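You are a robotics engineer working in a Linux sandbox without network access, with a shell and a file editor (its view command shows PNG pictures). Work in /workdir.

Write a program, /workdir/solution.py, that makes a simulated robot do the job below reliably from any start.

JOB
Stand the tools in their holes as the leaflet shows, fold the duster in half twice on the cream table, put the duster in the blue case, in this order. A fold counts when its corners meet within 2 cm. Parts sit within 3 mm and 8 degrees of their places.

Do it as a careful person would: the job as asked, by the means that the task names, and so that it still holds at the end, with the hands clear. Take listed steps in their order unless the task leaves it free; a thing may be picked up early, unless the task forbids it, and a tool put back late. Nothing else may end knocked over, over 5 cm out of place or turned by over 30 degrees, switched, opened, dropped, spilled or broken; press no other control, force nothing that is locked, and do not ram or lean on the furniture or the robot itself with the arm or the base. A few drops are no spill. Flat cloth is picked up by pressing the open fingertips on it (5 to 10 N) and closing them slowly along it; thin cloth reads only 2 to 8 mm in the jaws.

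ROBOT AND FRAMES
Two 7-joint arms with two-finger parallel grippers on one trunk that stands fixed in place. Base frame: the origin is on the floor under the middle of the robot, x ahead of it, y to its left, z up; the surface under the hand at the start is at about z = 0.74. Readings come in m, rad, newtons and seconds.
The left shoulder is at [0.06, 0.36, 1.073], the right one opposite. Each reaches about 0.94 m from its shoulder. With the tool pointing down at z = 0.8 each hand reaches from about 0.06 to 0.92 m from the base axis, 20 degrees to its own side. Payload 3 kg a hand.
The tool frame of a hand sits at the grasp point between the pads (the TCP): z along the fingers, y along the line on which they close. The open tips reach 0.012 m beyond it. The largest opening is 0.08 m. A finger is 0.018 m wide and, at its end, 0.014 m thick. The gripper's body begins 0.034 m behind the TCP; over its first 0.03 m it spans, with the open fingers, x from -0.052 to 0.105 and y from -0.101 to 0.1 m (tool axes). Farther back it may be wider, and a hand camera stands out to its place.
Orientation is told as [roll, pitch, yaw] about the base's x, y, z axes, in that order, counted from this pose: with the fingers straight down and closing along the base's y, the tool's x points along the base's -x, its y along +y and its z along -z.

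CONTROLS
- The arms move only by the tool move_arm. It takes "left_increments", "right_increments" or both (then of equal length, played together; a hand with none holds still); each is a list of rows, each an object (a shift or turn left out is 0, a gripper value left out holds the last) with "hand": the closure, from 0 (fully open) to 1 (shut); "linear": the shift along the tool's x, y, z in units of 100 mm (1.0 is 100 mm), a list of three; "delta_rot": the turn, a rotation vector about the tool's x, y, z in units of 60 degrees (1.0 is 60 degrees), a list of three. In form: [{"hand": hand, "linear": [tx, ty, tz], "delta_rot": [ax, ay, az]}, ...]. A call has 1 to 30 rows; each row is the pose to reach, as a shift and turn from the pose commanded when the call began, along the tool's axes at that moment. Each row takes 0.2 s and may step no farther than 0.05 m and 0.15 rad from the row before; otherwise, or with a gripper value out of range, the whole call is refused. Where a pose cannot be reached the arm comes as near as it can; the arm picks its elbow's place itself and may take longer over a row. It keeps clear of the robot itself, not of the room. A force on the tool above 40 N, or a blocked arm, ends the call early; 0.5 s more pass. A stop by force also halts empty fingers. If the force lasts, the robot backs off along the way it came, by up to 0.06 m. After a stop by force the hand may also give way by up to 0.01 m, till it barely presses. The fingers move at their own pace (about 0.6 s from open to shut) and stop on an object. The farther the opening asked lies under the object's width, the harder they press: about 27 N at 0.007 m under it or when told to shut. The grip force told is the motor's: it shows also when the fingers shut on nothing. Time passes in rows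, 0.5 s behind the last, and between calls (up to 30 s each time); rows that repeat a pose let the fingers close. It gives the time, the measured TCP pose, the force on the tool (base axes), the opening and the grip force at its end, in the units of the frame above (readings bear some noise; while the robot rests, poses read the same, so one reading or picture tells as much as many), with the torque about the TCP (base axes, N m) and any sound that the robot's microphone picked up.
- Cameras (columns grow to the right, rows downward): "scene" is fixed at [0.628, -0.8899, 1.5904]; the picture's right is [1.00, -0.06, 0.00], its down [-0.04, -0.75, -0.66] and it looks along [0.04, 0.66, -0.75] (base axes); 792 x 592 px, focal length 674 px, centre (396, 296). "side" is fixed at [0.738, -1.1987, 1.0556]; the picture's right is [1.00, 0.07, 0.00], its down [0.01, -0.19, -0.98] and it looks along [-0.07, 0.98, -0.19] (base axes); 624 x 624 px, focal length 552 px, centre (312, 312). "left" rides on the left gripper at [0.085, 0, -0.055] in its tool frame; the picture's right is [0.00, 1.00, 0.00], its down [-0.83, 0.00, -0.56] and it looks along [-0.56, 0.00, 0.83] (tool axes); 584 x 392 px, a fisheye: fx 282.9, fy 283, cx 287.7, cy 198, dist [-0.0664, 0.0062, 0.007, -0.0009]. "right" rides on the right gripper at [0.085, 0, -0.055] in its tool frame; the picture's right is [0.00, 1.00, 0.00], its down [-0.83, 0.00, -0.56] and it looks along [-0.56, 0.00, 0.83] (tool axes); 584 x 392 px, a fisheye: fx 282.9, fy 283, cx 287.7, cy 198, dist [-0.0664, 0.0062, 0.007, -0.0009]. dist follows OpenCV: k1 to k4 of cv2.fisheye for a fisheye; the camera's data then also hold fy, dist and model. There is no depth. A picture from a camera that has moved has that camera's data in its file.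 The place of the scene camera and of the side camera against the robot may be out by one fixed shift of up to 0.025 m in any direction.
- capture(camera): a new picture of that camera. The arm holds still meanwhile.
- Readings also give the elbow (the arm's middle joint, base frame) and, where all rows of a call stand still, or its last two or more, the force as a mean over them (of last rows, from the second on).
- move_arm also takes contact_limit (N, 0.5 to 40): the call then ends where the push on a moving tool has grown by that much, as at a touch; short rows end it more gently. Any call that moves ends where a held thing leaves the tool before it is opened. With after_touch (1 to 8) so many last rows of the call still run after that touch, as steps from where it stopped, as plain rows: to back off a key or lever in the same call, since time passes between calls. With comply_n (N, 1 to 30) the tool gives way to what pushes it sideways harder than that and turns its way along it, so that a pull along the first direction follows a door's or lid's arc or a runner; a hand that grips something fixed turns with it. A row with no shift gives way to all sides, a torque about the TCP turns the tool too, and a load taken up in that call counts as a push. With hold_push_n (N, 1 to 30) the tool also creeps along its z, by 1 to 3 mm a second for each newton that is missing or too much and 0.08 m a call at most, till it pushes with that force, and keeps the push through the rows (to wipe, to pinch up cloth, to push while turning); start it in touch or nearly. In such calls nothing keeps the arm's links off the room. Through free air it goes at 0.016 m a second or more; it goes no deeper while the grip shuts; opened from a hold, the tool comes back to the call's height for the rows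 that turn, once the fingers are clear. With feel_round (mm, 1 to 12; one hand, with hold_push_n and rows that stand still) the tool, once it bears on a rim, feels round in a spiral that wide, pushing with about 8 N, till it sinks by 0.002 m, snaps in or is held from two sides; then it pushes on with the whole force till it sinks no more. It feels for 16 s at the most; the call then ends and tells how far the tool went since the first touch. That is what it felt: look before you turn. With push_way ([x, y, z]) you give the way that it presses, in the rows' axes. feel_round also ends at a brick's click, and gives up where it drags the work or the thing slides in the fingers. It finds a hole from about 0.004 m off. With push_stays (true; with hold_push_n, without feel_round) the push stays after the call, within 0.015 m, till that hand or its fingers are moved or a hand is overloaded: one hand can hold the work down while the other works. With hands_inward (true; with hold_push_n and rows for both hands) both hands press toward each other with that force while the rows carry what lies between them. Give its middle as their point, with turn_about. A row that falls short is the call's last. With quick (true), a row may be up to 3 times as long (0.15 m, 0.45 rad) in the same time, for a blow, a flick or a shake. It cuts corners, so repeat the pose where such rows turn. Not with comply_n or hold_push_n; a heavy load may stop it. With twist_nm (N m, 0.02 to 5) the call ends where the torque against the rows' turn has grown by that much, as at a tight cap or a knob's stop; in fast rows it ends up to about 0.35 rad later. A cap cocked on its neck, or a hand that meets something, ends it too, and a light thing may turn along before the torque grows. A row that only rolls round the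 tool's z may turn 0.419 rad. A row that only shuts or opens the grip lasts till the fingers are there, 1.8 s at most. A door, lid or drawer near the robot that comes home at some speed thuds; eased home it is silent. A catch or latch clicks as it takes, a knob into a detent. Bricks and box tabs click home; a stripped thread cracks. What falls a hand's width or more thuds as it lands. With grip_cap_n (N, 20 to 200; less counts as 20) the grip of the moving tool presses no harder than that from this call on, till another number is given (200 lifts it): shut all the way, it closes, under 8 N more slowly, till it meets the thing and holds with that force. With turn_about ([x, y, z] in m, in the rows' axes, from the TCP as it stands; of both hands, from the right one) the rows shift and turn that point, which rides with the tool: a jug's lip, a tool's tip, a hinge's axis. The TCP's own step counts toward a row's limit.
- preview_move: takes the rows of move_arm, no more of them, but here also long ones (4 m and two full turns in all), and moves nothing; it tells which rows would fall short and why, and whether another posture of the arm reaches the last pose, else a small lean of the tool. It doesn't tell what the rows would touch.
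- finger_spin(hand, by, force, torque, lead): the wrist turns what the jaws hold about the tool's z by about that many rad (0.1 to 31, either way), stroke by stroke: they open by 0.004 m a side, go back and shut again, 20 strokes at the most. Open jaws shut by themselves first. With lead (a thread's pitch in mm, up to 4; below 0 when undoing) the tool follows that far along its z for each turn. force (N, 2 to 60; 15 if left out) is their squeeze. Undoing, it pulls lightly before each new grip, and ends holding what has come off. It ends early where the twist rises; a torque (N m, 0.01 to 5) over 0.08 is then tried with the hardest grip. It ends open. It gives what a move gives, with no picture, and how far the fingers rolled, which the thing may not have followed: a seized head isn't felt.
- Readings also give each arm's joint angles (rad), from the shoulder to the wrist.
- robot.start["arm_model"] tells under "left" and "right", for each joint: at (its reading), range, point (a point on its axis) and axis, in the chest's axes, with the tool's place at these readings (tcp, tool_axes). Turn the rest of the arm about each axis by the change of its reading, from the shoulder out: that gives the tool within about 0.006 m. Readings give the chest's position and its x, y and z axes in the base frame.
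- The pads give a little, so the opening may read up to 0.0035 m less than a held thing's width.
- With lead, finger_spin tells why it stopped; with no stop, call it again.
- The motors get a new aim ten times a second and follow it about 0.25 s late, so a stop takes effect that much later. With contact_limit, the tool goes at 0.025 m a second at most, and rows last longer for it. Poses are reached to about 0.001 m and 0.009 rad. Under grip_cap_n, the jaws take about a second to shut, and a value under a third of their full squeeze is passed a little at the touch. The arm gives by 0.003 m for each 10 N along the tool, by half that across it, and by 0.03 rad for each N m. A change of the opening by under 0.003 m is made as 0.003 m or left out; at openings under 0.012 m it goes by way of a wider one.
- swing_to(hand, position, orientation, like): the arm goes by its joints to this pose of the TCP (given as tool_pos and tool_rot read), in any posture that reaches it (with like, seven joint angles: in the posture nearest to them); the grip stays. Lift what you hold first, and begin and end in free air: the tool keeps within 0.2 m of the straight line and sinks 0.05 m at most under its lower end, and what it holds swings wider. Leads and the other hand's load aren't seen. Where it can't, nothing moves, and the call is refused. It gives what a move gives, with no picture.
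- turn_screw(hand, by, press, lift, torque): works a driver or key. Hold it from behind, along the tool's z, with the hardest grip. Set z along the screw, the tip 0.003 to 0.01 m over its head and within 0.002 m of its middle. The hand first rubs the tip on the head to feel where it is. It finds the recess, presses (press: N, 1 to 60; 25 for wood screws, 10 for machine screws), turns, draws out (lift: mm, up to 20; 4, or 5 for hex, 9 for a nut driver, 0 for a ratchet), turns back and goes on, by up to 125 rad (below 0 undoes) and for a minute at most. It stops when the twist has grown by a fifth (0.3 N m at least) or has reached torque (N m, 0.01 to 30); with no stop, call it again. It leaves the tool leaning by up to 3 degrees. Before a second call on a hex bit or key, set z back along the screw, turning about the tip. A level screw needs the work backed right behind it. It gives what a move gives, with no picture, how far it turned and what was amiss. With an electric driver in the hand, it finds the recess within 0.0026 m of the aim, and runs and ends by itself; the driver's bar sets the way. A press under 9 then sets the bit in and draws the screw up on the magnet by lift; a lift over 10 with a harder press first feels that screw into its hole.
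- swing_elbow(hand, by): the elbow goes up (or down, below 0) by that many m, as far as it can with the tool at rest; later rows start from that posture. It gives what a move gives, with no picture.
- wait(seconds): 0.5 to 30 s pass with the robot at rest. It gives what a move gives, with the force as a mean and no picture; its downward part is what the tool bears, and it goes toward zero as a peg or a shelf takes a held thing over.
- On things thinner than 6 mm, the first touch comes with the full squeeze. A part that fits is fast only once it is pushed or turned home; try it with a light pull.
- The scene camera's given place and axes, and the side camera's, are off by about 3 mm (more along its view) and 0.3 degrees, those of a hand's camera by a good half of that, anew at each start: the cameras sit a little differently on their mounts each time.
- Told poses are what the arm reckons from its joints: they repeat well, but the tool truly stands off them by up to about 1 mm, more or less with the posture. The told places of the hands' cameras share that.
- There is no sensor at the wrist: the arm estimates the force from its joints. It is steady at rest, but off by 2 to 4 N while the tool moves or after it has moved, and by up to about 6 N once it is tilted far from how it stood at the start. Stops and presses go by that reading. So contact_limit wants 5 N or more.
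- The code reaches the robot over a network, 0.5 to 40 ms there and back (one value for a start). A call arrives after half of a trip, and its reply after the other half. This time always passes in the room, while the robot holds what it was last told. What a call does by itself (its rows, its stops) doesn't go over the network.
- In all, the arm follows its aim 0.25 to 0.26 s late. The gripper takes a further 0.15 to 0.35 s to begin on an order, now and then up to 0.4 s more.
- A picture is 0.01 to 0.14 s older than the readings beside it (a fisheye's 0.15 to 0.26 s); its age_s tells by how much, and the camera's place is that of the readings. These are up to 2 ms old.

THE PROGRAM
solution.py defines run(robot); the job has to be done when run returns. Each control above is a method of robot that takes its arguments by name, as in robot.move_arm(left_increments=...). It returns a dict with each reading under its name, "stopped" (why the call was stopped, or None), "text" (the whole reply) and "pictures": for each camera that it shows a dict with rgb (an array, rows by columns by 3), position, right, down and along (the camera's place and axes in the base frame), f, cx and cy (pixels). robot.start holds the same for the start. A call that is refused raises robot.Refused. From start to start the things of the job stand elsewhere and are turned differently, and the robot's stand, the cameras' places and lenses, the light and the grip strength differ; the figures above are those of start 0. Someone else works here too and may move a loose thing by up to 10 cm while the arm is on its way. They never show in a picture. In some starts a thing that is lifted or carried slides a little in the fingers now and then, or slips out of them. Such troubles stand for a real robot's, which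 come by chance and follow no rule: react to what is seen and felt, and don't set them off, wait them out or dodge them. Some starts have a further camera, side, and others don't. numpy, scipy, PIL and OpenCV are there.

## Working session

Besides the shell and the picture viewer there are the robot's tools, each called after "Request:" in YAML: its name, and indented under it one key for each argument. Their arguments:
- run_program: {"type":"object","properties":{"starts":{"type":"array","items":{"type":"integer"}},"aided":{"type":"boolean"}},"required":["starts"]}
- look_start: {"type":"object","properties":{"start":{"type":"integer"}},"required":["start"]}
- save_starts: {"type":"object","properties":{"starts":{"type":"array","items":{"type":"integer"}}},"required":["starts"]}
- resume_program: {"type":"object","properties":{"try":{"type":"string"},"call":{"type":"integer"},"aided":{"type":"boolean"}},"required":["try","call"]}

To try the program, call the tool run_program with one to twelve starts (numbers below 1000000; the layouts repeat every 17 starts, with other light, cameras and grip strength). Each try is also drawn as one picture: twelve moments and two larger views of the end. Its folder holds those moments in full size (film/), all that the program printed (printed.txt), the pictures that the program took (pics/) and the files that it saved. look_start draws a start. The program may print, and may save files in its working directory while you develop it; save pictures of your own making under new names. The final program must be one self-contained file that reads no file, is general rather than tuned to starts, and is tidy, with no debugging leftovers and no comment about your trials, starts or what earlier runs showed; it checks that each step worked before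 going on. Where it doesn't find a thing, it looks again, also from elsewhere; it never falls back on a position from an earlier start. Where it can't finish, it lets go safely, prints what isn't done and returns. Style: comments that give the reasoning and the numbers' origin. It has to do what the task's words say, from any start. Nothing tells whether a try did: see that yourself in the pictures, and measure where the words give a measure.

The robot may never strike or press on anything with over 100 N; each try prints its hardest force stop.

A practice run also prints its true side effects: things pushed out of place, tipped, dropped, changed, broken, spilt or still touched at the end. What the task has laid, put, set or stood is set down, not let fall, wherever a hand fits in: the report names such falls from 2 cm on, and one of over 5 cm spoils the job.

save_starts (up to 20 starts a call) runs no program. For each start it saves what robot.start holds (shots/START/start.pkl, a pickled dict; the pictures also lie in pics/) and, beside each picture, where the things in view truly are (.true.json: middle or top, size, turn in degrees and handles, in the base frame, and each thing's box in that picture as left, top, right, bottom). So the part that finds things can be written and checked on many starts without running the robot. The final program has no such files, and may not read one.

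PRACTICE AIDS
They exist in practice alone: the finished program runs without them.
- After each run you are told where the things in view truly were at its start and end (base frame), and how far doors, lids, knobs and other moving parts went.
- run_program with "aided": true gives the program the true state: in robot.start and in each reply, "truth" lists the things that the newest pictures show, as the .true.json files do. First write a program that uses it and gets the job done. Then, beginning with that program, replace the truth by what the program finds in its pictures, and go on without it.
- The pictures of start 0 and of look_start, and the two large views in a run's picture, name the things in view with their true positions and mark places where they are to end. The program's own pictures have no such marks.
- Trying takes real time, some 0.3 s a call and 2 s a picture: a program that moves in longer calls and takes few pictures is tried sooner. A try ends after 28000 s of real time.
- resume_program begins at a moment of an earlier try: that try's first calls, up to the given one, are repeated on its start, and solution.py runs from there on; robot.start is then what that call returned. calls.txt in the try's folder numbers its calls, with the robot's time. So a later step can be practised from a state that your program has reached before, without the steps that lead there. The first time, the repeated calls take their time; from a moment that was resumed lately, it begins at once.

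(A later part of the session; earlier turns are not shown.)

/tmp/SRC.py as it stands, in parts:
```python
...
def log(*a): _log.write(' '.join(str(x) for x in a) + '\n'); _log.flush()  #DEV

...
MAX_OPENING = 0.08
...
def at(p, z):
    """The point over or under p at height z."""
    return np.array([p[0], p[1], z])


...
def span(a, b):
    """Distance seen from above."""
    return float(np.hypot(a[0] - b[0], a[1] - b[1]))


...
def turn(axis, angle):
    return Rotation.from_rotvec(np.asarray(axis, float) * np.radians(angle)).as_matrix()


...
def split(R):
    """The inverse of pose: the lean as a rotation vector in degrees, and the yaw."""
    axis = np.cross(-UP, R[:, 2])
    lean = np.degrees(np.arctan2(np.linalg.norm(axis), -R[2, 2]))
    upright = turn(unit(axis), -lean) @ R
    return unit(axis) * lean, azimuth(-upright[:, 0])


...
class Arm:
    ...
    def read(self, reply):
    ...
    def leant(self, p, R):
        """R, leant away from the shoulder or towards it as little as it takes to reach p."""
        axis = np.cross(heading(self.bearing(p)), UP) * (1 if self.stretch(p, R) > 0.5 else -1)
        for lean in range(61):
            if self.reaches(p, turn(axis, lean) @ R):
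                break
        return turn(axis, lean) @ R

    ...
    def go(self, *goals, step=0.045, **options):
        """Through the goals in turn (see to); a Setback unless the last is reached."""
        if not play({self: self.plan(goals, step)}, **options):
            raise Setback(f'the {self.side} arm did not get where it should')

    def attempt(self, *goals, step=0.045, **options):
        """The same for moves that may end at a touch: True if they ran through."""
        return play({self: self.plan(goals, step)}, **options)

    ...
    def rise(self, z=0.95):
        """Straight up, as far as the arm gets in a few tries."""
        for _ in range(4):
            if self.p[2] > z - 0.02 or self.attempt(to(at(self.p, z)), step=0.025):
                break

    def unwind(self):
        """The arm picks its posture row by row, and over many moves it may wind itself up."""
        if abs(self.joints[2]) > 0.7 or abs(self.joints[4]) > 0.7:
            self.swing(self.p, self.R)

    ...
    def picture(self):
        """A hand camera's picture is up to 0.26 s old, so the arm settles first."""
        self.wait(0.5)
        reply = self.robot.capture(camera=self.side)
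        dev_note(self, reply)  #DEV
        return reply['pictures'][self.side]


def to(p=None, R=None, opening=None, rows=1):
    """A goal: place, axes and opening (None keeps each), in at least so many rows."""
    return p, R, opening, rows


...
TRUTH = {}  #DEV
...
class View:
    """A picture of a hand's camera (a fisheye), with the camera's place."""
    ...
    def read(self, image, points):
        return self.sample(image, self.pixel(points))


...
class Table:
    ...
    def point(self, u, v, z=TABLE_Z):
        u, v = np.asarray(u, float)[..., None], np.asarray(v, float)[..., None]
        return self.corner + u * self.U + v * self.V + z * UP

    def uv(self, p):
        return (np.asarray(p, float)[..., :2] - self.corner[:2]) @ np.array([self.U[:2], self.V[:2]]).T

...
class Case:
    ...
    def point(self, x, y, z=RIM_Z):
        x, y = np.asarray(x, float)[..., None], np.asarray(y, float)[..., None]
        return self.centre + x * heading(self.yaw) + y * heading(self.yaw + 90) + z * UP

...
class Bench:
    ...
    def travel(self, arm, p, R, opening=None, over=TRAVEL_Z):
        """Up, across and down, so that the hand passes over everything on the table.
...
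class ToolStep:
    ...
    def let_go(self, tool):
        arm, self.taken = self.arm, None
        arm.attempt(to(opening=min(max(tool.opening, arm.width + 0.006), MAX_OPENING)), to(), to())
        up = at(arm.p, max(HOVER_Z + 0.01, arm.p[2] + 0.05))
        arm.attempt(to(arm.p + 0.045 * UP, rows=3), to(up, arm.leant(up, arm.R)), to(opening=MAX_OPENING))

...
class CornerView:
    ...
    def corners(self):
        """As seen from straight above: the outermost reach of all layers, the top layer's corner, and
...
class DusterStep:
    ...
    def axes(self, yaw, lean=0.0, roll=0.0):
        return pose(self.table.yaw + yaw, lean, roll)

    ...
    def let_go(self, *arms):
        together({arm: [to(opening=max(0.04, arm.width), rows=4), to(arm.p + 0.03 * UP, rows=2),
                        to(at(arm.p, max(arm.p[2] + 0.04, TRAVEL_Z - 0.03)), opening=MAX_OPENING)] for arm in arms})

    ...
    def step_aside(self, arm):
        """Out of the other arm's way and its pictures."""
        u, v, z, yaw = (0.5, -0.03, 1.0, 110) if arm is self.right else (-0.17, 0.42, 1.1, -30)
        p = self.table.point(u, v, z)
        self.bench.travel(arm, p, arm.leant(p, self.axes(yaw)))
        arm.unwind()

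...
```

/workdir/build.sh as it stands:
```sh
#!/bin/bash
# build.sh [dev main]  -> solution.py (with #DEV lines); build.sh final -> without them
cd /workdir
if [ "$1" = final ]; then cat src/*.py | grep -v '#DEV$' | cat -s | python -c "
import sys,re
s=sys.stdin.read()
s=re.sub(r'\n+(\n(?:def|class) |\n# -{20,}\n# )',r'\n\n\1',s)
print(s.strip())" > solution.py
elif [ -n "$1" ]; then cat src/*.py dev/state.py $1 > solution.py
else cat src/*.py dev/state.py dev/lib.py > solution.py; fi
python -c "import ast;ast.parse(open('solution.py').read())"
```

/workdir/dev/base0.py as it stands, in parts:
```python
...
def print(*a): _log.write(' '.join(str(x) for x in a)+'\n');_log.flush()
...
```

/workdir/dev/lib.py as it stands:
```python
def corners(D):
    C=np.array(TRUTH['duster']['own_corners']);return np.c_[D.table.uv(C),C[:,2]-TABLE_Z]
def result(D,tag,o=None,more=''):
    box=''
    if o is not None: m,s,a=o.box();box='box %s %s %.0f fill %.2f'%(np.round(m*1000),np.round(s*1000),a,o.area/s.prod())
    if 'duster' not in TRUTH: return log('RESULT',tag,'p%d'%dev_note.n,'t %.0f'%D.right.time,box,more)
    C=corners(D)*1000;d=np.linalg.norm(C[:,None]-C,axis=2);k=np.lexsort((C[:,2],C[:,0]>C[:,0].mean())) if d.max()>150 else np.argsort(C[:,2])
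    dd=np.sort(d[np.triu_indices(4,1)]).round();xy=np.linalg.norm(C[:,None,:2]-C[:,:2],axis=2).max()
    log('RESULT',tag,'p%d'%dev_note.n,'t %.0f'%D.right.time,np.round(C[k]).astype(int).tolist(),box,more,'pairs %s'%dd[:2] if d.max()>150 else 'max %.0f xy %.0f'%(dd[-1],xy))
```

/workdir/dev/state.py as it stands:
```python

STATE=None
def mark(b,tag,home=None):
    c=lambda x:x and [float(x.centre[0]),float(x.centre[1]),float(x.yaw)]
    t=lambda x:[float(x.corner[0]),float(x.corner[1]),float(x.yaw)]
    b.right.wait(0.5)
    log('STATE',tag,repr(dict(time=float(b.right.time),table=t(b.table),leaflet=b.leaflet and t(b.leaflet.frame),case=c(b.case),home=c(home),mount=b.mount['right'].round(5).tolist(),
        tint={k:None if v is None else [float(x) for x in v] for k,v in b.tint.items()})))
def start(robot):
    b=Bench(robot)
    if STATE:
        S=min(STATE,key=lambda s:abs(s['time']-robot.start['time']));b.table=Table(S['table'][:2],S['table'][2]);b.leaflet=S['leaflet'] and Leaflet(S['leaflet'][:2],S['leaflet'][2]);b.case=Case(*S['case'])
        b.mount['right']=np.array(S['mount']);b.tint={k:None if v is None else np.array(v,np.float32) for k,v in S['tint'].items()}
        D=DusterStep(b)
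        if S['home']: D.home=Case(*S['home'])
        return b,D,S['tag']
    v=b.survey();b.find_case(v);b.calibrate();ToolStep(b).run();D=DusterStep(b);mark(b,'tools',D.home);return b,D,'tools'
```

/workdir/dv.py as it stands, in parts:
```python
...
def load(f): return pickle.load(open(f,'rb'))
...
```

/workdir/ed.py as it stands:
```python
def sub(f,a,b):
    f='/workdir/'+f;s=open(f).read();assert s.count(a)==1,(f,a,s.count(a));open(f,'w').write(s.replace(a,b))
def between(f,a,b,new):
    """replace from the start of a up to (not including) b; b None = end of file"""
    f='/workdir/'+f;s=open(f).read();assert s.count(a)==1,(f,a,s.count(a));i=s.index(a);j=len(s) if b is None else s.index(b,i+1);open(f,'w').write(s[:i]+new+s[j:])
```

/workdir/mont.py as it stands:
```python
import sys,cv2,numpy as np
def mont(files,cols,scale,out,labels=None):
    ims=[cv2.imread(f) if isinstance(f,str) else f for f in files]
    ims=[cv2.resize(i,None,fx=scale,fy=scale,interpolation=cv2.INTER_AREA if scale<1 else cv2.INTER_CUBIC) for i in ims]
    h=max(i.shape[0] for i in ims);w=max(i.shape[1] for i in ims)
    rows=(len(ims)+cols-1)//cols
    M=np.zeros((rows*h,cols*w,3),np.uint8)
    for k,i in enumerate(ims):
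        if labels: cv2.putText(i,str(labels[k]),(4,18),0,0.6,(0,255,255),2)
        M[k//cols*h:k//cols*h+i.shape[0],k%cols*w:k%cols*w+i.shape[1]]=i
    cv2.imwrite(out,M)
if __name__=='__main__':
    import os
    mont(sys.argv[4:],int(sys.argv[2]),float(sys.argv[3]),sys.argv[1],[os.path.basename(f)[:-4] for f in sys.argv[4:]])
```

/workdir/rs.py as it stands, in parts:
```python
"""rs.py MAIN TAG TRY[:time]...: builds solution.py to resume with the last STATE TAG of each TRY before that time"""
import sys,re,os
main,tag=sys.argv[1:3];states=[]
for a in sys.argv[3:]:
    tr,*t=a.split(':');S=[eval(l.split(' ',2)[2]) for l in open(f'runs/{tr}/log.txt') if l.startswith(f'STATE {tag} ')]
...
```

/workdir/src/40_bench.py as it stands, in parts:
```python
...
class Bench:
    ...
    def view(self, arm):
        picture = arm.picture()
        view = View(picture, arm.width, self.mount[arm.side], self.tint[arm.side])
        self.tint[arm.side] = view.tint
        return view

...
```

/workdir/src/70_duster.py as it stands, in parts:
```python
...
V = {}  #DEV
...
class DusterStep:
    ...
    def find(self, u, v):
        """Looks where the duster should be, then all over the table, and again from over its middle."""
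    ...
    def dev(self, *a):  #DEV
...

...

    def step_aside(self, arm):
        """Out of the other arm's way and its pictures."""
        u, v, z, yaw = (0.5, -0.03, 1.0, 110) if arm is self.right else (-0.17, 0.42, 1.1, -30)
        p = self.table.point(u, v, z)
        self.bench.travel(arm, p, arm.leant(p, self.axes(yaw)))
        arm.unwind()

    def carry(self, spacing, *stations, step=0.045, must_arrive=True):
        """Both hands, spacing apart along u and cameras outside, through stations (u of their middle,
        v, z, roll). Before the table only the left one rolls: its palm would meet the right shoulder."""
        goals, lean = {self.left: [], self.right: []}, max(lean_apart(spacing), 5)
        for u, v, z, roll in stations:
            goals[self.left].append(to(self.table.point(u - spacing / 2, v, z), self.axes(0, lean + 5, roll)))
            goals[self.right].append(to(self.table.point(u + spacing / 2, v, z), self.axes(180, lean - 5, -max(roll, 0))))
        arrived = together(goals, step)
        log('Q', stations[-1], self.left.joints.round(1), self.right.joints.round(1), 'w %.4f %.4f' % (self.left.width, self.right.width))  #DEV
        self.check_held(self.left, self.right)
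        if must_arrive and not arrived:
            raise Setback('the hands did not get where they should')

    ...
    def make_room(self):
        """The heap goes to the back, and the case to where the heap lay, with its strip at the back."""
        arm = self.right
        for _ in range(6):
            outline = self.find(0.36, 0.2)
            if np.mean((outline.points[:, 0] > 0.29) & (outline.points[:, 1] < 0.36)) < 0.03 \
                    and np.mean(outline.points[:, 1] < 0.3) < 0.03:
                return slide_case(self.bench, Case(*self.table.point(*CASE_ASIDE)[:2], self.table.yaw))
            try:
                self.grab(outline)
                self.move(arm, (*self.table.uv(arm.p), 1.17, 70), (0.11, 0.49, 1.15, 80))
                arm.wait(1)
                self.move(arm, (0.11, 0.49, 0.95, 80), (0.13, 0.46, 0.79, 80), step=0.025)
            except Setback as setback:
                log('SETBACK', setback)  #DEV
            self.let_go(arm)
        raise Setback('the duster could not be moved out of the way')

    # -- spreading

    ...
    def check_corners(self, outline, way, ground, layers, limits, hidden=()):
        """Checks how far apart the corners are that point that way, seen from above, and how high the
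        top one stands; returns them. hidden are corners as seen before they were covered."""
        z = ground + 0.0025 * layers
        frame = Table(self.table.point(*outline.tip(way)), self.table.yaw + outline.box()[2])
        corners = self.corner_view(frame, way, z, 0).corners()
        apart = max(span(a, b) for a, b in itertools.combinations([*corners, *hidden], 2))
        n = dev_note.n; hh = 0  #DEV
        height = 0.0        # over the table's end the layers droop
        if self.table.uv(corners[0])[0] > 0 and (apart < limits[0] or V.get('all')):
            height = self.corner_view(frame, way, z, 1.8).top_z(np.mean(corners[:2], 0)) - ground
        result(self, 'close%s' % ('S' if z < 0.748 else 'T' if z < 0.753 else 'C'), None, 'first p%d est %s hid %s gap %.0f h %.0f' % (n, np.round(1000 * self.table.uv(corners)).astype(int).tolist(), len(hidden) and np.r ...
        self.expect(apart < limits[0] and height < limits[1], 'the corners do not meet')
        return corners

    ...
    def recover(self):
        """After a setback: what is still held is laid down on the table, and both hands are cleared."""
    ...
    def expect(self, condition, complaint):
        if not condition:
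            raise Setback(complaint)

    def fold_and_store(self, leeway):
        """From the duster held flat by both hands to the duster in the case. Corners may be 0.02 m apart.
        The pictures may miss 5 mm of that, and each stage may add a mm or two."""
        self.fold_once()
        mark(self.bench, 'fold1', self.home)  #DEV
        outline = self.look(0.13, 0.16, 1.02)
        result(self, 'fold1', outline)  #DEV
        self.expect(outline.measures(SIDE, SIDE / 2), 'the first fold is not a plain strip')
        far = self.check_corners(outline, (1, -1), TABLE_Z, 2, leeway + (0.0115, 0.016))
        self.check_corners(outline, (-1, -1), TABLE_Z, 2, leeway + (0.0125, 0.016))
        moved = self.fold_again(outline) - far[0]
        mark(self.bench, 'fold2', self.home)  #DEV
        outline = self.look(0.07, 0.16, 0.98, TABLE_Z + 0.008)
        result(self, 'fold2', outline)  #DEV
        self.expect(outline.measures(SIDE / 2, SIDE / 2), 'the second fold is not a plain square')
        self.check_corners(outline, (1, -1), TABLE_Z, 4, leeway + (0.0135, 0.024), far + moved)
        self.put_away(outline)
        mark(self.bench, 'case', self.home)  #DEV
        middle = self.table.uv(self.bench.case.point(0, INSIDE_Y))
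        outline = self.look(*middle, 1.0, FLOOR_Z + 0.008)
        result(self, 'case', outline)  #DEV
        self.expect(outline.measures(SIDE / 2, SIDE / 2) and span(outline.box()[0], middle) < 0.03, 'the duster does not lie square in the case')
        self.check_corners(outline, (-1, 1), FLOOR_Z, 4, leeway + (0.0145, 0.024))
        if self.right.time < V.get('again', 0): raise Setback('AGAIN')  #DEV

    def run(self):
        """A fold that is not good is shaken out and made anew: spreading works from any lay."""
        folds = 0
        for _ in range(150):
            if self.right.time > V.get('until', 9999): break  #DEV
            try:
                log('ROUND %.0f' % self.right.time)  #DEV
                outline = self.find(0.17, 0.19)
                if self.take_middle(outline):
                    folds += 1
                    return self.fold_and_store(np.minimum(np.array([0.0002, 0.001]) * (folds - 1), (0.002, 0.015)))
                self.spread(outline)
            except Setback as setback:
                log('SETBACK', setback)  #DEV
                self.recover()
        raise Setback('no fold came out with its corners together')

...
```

```bash
cd /workdir; cat > dev/m24.py <<'E'
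def run(robot):
    b,D,tag=start(robot)
    def shots():
        b.left.picture();robot.capture(camera='scene');log('w',b.left.width,b.left.force,corners(D).round(3).tolist() if 'duster' in TRUTH else '')
    shots()
    D.let_go(b.left,b.right);shots()
    b.left.go(to(at(b.left.p,1.05)));shots()
    p=b.table.point(0.04,0.48,1.1);b.travel(b.left,p,b.left.leant(p,D.axes(-30)));shots()
    D.step_aside(b.left);shots()
E
python rs.py dev/m24.py room 077_start169:445.2
```

```text
077_start169 ['241 445.2 s move_arm']
```

Request:
resume_program:
  try: "077_start169"
  call: 241
  aided: true

```text
start 169: the program ran to its end; ended at 463 s after 20 calls; force stops 0; side effects: none; picture: runs/078_start169/film.png
truly, at the start (base frame, m): blue case middle [0.452, -0.213, 0.753], turned -136.0 degrees; oiler middle [0.617, -0.06, 0.778], turned 157.0 degrees; drill chuck middle [0.554, -0.005, 0.766], turned -126.0 degrees; brass arbor middle [0.557, 0.134, 0.767], turned 111.0 degrees; chip brush middle [0.47, -0.021, 0.787], turned -46.0 degrees; marking crayon middle [0.562, -0.117, 0.781], turned -46.0 degrees; tommy bar middle [0.518, -0.071, 0.778], turned -46.0 degrees; duster middle [0.647, -0.306, 0.756], its own corners [[0.671, -0.192, 0.741], [0.708, -0.275, 0.741], [0.66, -0.394, 0.741], [0.539, -0.304, 0.741]], 34% lying open; cream table top [0.887, -0.435, 0.74], turned -45.0 degrees; blue case inside top [0.436, -0.197, 0.744], turned -136.0 degrees; tool block middle [0.527, -0.08, 0.749], turned -46.0 degrees
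truly, at the end (base frame, m): blue case middle [0.619, -0.418, 0.753], turned -44.0 degrees; oiler middle [0.631, -0.3, 0.784], turned -141.0 degrees; drill chuck middle [0.657, -0.325, 0.772], turned -175.0 degrees; brass arbor middle [0.68, -0.347, 0.773], turned 173.0 degrees; chip brush middle [0.703, -0.369, 0.787], turned 13.0 degrees; marking crayon middle [0.721, -0.388, 0.781], turned 25.0 degrees; tommy bar middle [0.74, -0.405, 0.778], turned 23.0 degrees; duster middle [0.609, 0.094, 0.756], its own corners [[0.644, 0.153, 0.741], [0.583, 0.118, 0.772], [0.586, 0.152, 0.777], [0.654, 0.139, 0.742]], 22% lying open; cream table top [0.887, -0.435, 0.74], turned -45.0 degrees; blue case inside top [0.603, -0.435, 0.744], turned -44.0 degrees; tool block middle [0.527, -0.08, 0.749], turned -46.0 degrees; leaflet middle [0.891, -0.176, 0.873], turned -53.0 degrees
```

```bash
cd /workdir; cat runs/078_start169/log.txt | cut -c1-250; ls runs/078_start169/pics; python - <<'E'
import cv2,glob,numpy as np
L=sorted(glob.glob('runs/078_start169/pics/*_left.png'))[-5:];S=sorted(glob.glob('runs/078_start169/pics/*_scene.png'))[-5:]
a=np.hstack([cv2.resize(cv2.imread(f),(400,268)) for f in L]);b=np.hstack([cv2.resize(cv2.imread(f)[:450,100:700],(400,300)) for f in S])
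cv2.imwrite('v/a.png',np.vstack([a,b]))
E
```

```text
w 0.0798 [ 0.5  1.9 -2.8] [[0.073, 0.152, 0.001], [0.097, 0.331, 0.047], [0.12, 0.293, 0.011], [0.272, 0.187, 0.001]]
w 0.0798 [-0.1 -0.9 -0.9] [[0.073, 0.152, 0.001], [0.066, 0.361, 0.082], [0.089, 0.365, 0.05], [0.27, 0.206, 0.001]]
w 0.0798 [-0.7  1.1 -0.8] [[0.107, 0.324, 0.028], [0.03, 0.328, 0.218], [0.063, 0.4, 0.206], [0.139, 0.326, 0.017]]
w 0.0798 [-1.1  0.2 -0.6] [[0.07, 0.571, 0.001], [0.052, 0.503, 0.032], [0.03, 0.529, 0.037], [0.087, 0.568, 0.002]]
[462] swing left [0.3677 0.2147 1.1014] [ 0.449 -0.689 -0.005  2.628 -0.005  1.194 -0.859] None
w 0.0798 [-1.6 -0.7 -0.6] [[0.07, 0.571, 0.001], [0.052, 0.503, 0.032], [0.03, 0.529, 0.037], [0.087, 0.568, 0.002]]
285_left.json
285_left.png
286_scene.json
286_scene.png
289_left.json
289_left.png
290_scene.json
290_scene.png
293_left.json
293_left.png
294_scene.json
294_scene.png
297_left.json
297_left.png
298_scene.json
298_scene.png
302_left.json
302_left.png
303_scene.json
303_scene.png
```

View /workdir/v/a.png

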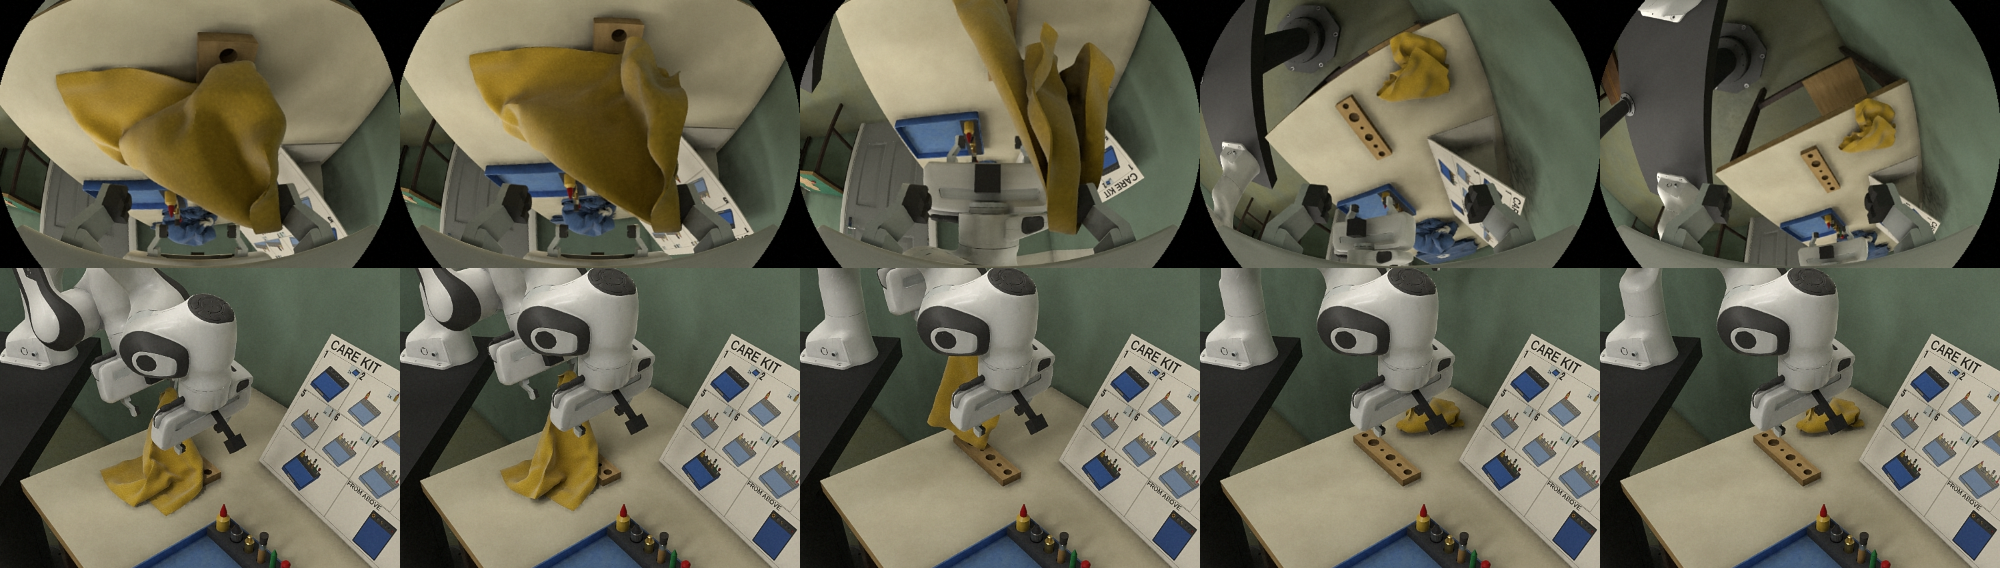

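```bash
cd /workdir; cat ed.py dv.py | head -60; cat > /tmp/a.py <<'E'
from dv import *
tint=np.array(eval([l for l in open('runs/077_start169/log.txt') if l.startswith('STATE')][-1].split(' ',2)[2])['tint']['right'],np.float32)
for f in sorted(glob.glob('runs/078_start169/p*.pkl'))+sorted(glob.glob('runs/077_start172/p*.pkl'))[28:70]:
    pic,T,p,R=load(f);v=View(pic,0.08,tint=tint)
    out=[]
    for s in (-1,1):
        P=np.array([(0,s*y,z) for y in np.linspace(0.025,0.05,6) for z in np.linspace(-0.025,0,6)])
        out.append(np.mean(v.read(v.features[1],p+P@R.T)<-0.56))
    print(f[5:],np.round(out,2),p[2].round(2))
E
python - < /tmp/a.py
```

```text
def sub(f,a,b):
    f='/workdir/'+f;s=open(f).read();assert s.count(a)==1,(f,a,s.count(a));open(f,'w').write(s.replace(a,b))
def between(f,a,b,new):
    """replace from the start of a up to (not including) b; b None = end of file"""
    f='/workdir/'+f;s=open(f).read();assert s.count(a)==1,(f,a,s.count(a));i=s.index(a);j=len(s) if b is None else s.index(b,i+1);open(f,'w').write(s[:i]+new+s[j:])
"""offline access to the sources"""
import os,glob,pickle,sys,numpy as np,cv2
os.chdir('/workdir');_src=''.join(open(f).read() for f in sorted(glob.glob('src/*.py'))).replace("open('log.txt', 'w')","sys.stdout")
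exec(compile(_src,'SRC','exec'));open('/tmp/SRC.py','w').write(_src)
from mont import mont
def load(f): return pickle.load(open(f,'rb'))
S22=(17,18,19,20,21,22,24,25,29,31)
def pics(s,run='022'): return [load(f) for f in sorted(glob.glob(f'runs/{run}_start{s}/p[0-9]*.pkl'))]
NAMES=('oiler','drill chuck','brass arbor','chip brush','marking crayon','tommy bar')
078_start169/p001.pkl [0.   0.39] 0.87
078_start169/p002.pkl [0.   0.39] 0.91
078_start169/p003.pkl [0.   0.22] 1.05
078_start169/p004.pkl [0. 0.] 1.1
078_start169/p005.pkl [0. 0.] 1.1
077_start172/p029.pkl [0. 0.] 1.04
077_start172/p030.pkl [0.   0.03] 1.04
077_start172/p031.pkl [0. 0.] 1.04
077_start172/p032.pkl [0. 0.] 1.04
077_start172/p033.pkl [0. 0.] 0.94
077_start172/p034.pkl [0. 0.] 1.04
077_start172/p035.pkl [0. 0.] 1.05
077_start172/p036.pkl [0. 0.] 1.04
077_start172/p037.pkl [0. 0.] 1.04
077_start172/p038.pkl [0. 0.] 1.04
077_start172/p039.pkl [0. 0.] 1.04
077_start172/p040.pkl [0. 0.] 1.04
077_start172/p041.pkl [0. 0.] 1.04
077_start172/p042.pkl [0. 0.] 0.94
077_start172/p043.pkl [0.03 0.28] 0.8
077_start172/p044.pkl [0. 0.] 0.79
077_start172/p045.pkl [0.14 0.  ] 0.8
077_start172/p046.pkl [0. 0.] 0.75
077_start172/p047.pkl [0. 0.] 0.84
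077_start172/p048.pkl [0. 0.] 0.79
077_start172/p049.pkl [0. 0.] 0.9
077_start172/p050.pkl [0.   0.28] 0.8
077_start172/p051.pkl [0. 0.] 0.79
077_start172/p052.pkl [0. 0.] 0.75
077_start172/p053.pkl [0. 0.] 0.92
077_start172/p054.pkl [0. 0.] 0.84
077_start172/p055.pkl [0. 0.] 0.85
077_start172/p056.pkl [0. 0.] 1.04
077_start172/p057.pkl [0. 0.] 1.04
077_start172/p058.pkl [0. 0.] 1.04
077_start172/p059.pkl [0. 0.] 1.04
077_start172/p060.pkl [0. 0.] 1.04
077_start172/p061.pkl [0. 0.] 1.04
077_start172/p062.pkl [0. 0.] 1.04
077_start172/p063.pkl [0. 0.] 0.94
077_start172/p064.pkl [0.   0.28] 0.8
077_start172/p065.pkl [0. 0.] 0.79
077_start172/p066.pkl [0.14 0.  ] 0.8
077_start172/p067.pkl [0. 0.] 1.04
077_start172/p068.pkl [0. 0.] 1.04
077_start172/p069.pkl [0. 0.] 0.94
077_start172/p070.pkl [0.03 0.28] 0.8
```

```bash
cd /workdir; cat > /tmp/a.py <<'E'
from ed import *
f='src/70_duster.py'
between(f,"    def step_aside(self, arm):","    def carry(",'''    def caught(self, arm):
        """Whether the duster hangs on an open finger; from this height the table does not show behind the pads."""
        arm.rise(0.88)
        view = self.bench.view(arm)
        pad = np.array([(0, arm.width / 2 + y, z) for y in np.linspace(-0.015, 0.01, 6) for z in np.linspace(-0.025, 0, 6)])
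        return any(np.mean(view.read(view.features[1], arm.p + side * pad @ arm.R.T) < -0.56) > 0.1
                   for side in ((1, 1, 1), (1, -1, 1)))

    def step_aside(self, arm):
        """Out of the other arm's way and its pictures. A hem may stay hooked behind a finger's
        pad; it is tipped off over the table, or it would be carried beyond the edge."""
        u, v, z, yaw = (0.5, -0.03, 1.0, 110) if arm is self.right else (-0.17, 0.42, 1.1, -30)
        p = self.table.point(u, v, z)
        if span(arm.p, p) > 0.03 and self.caught(arm):
            self.dev('CAUGHT', arm.side)  #DEV
            over, R = self.table.point(np.clip(self.table.uv(arm.p)[0], 0.1, 0.25), 0.17, 0.97), arm.R
            arm.attempt(to(at(arm.p, 0.97), opening=MAX_OPENING), to(over))
            for roll in (45, -45, 0):
                arm.attempt(to(over, R @ turn((1, 0, 0), roll)), to(rows=3))
            self.expect(not self.caught(arm), f'the duster stays on the {arm.side} hand')
        self.bench.travel(arm, p, arm.leant(p, self.axes(yaw)))
        arm.unwind()

''')
sub(f,"if self.table.uv(corners[0])[0] > 0 and (apart < limits[0] or V.get('all')):","if self.table.uv(corners[0])[0] > 0 and apart < limits[0]:")
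sub(f,"leeway + (0.0135, 0.024)","leeway + (0.0135, 0.019)")
sub(f,"leeway + (0.0145, 0.024)","leeway + (0.0145, 0.019)")
sub(f,"""        folds = 0
        for _ in range(150):""","""        folds = searches = 0
        for _ in range(150):""")
sub(f,"""                outline = self.find(0.17, 0.19)
                if self.take_middle""","""                searches += 1
                outline, searches = self.find(0.17, 0.19), 0
                if self.take_middle""")
sub(f,"""                log('SETBACK', setback)  #DEV
                self.recover()
""","""                log('SETBACK', setback)  #DEV
                if searches == 3:
                    raise
                self.recover()
""")
sub('src/40_bench.py',"""        view = View(picture, arm.width, self.mount[arm.side], self.tint[arm.side])
        self.tint[arm.side] = view.tint
""","""        view = View(picture, arm.width, self.mount[arm.side], self.tint)
        self.tint = view.tint
""")
E
python - < /tmp/a.py; grep -n "tint" src/*.py dev/state.py | grep -v 20_view | cut -c1-170; grep -n "view(\|\.view\b" src/50_tools.py src/60_case.py | cut -c1-160
```

```text
src/40_bench.py:26:        self.tint = {'left': None, 'right': None}
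src/40_bench.py:31:        view = View(picture, arm.width, self.mount[arm.side], self.tint)
src/40_bench.py:32:        self.tint = view.tint
src/40_bench.py:83:            self.tint['right'] = None
dev/state.py:8:        tint={k:None if v is None else [float(x) for x in v] for k,v in b.tint.items()})))
dev/state.py:13:        b.mount['right']=np.array(S['mount']);b.tint={k:None if v is None else np.array(v,np.float32) for k,v in S['tint'].items()}
src/50_tools.py:64:    def overview(self, du, dv):
src/50_tools.py:73:        views = self.overview(shift, shift)
src/50_tools.py:92:                views, middle = self.overview(0.3, -0.12), table.point(0.5, 0.2)
src/50_tools.py:115:            views.append(bench.view(arm))
src/50_tools.py:369:            holes = find_holes(bench.view(arm), bench.case, [t.hole for t in TOOLS if t not in self.done])
src/50_tools.py:409:                view = bench.view(arm)
```

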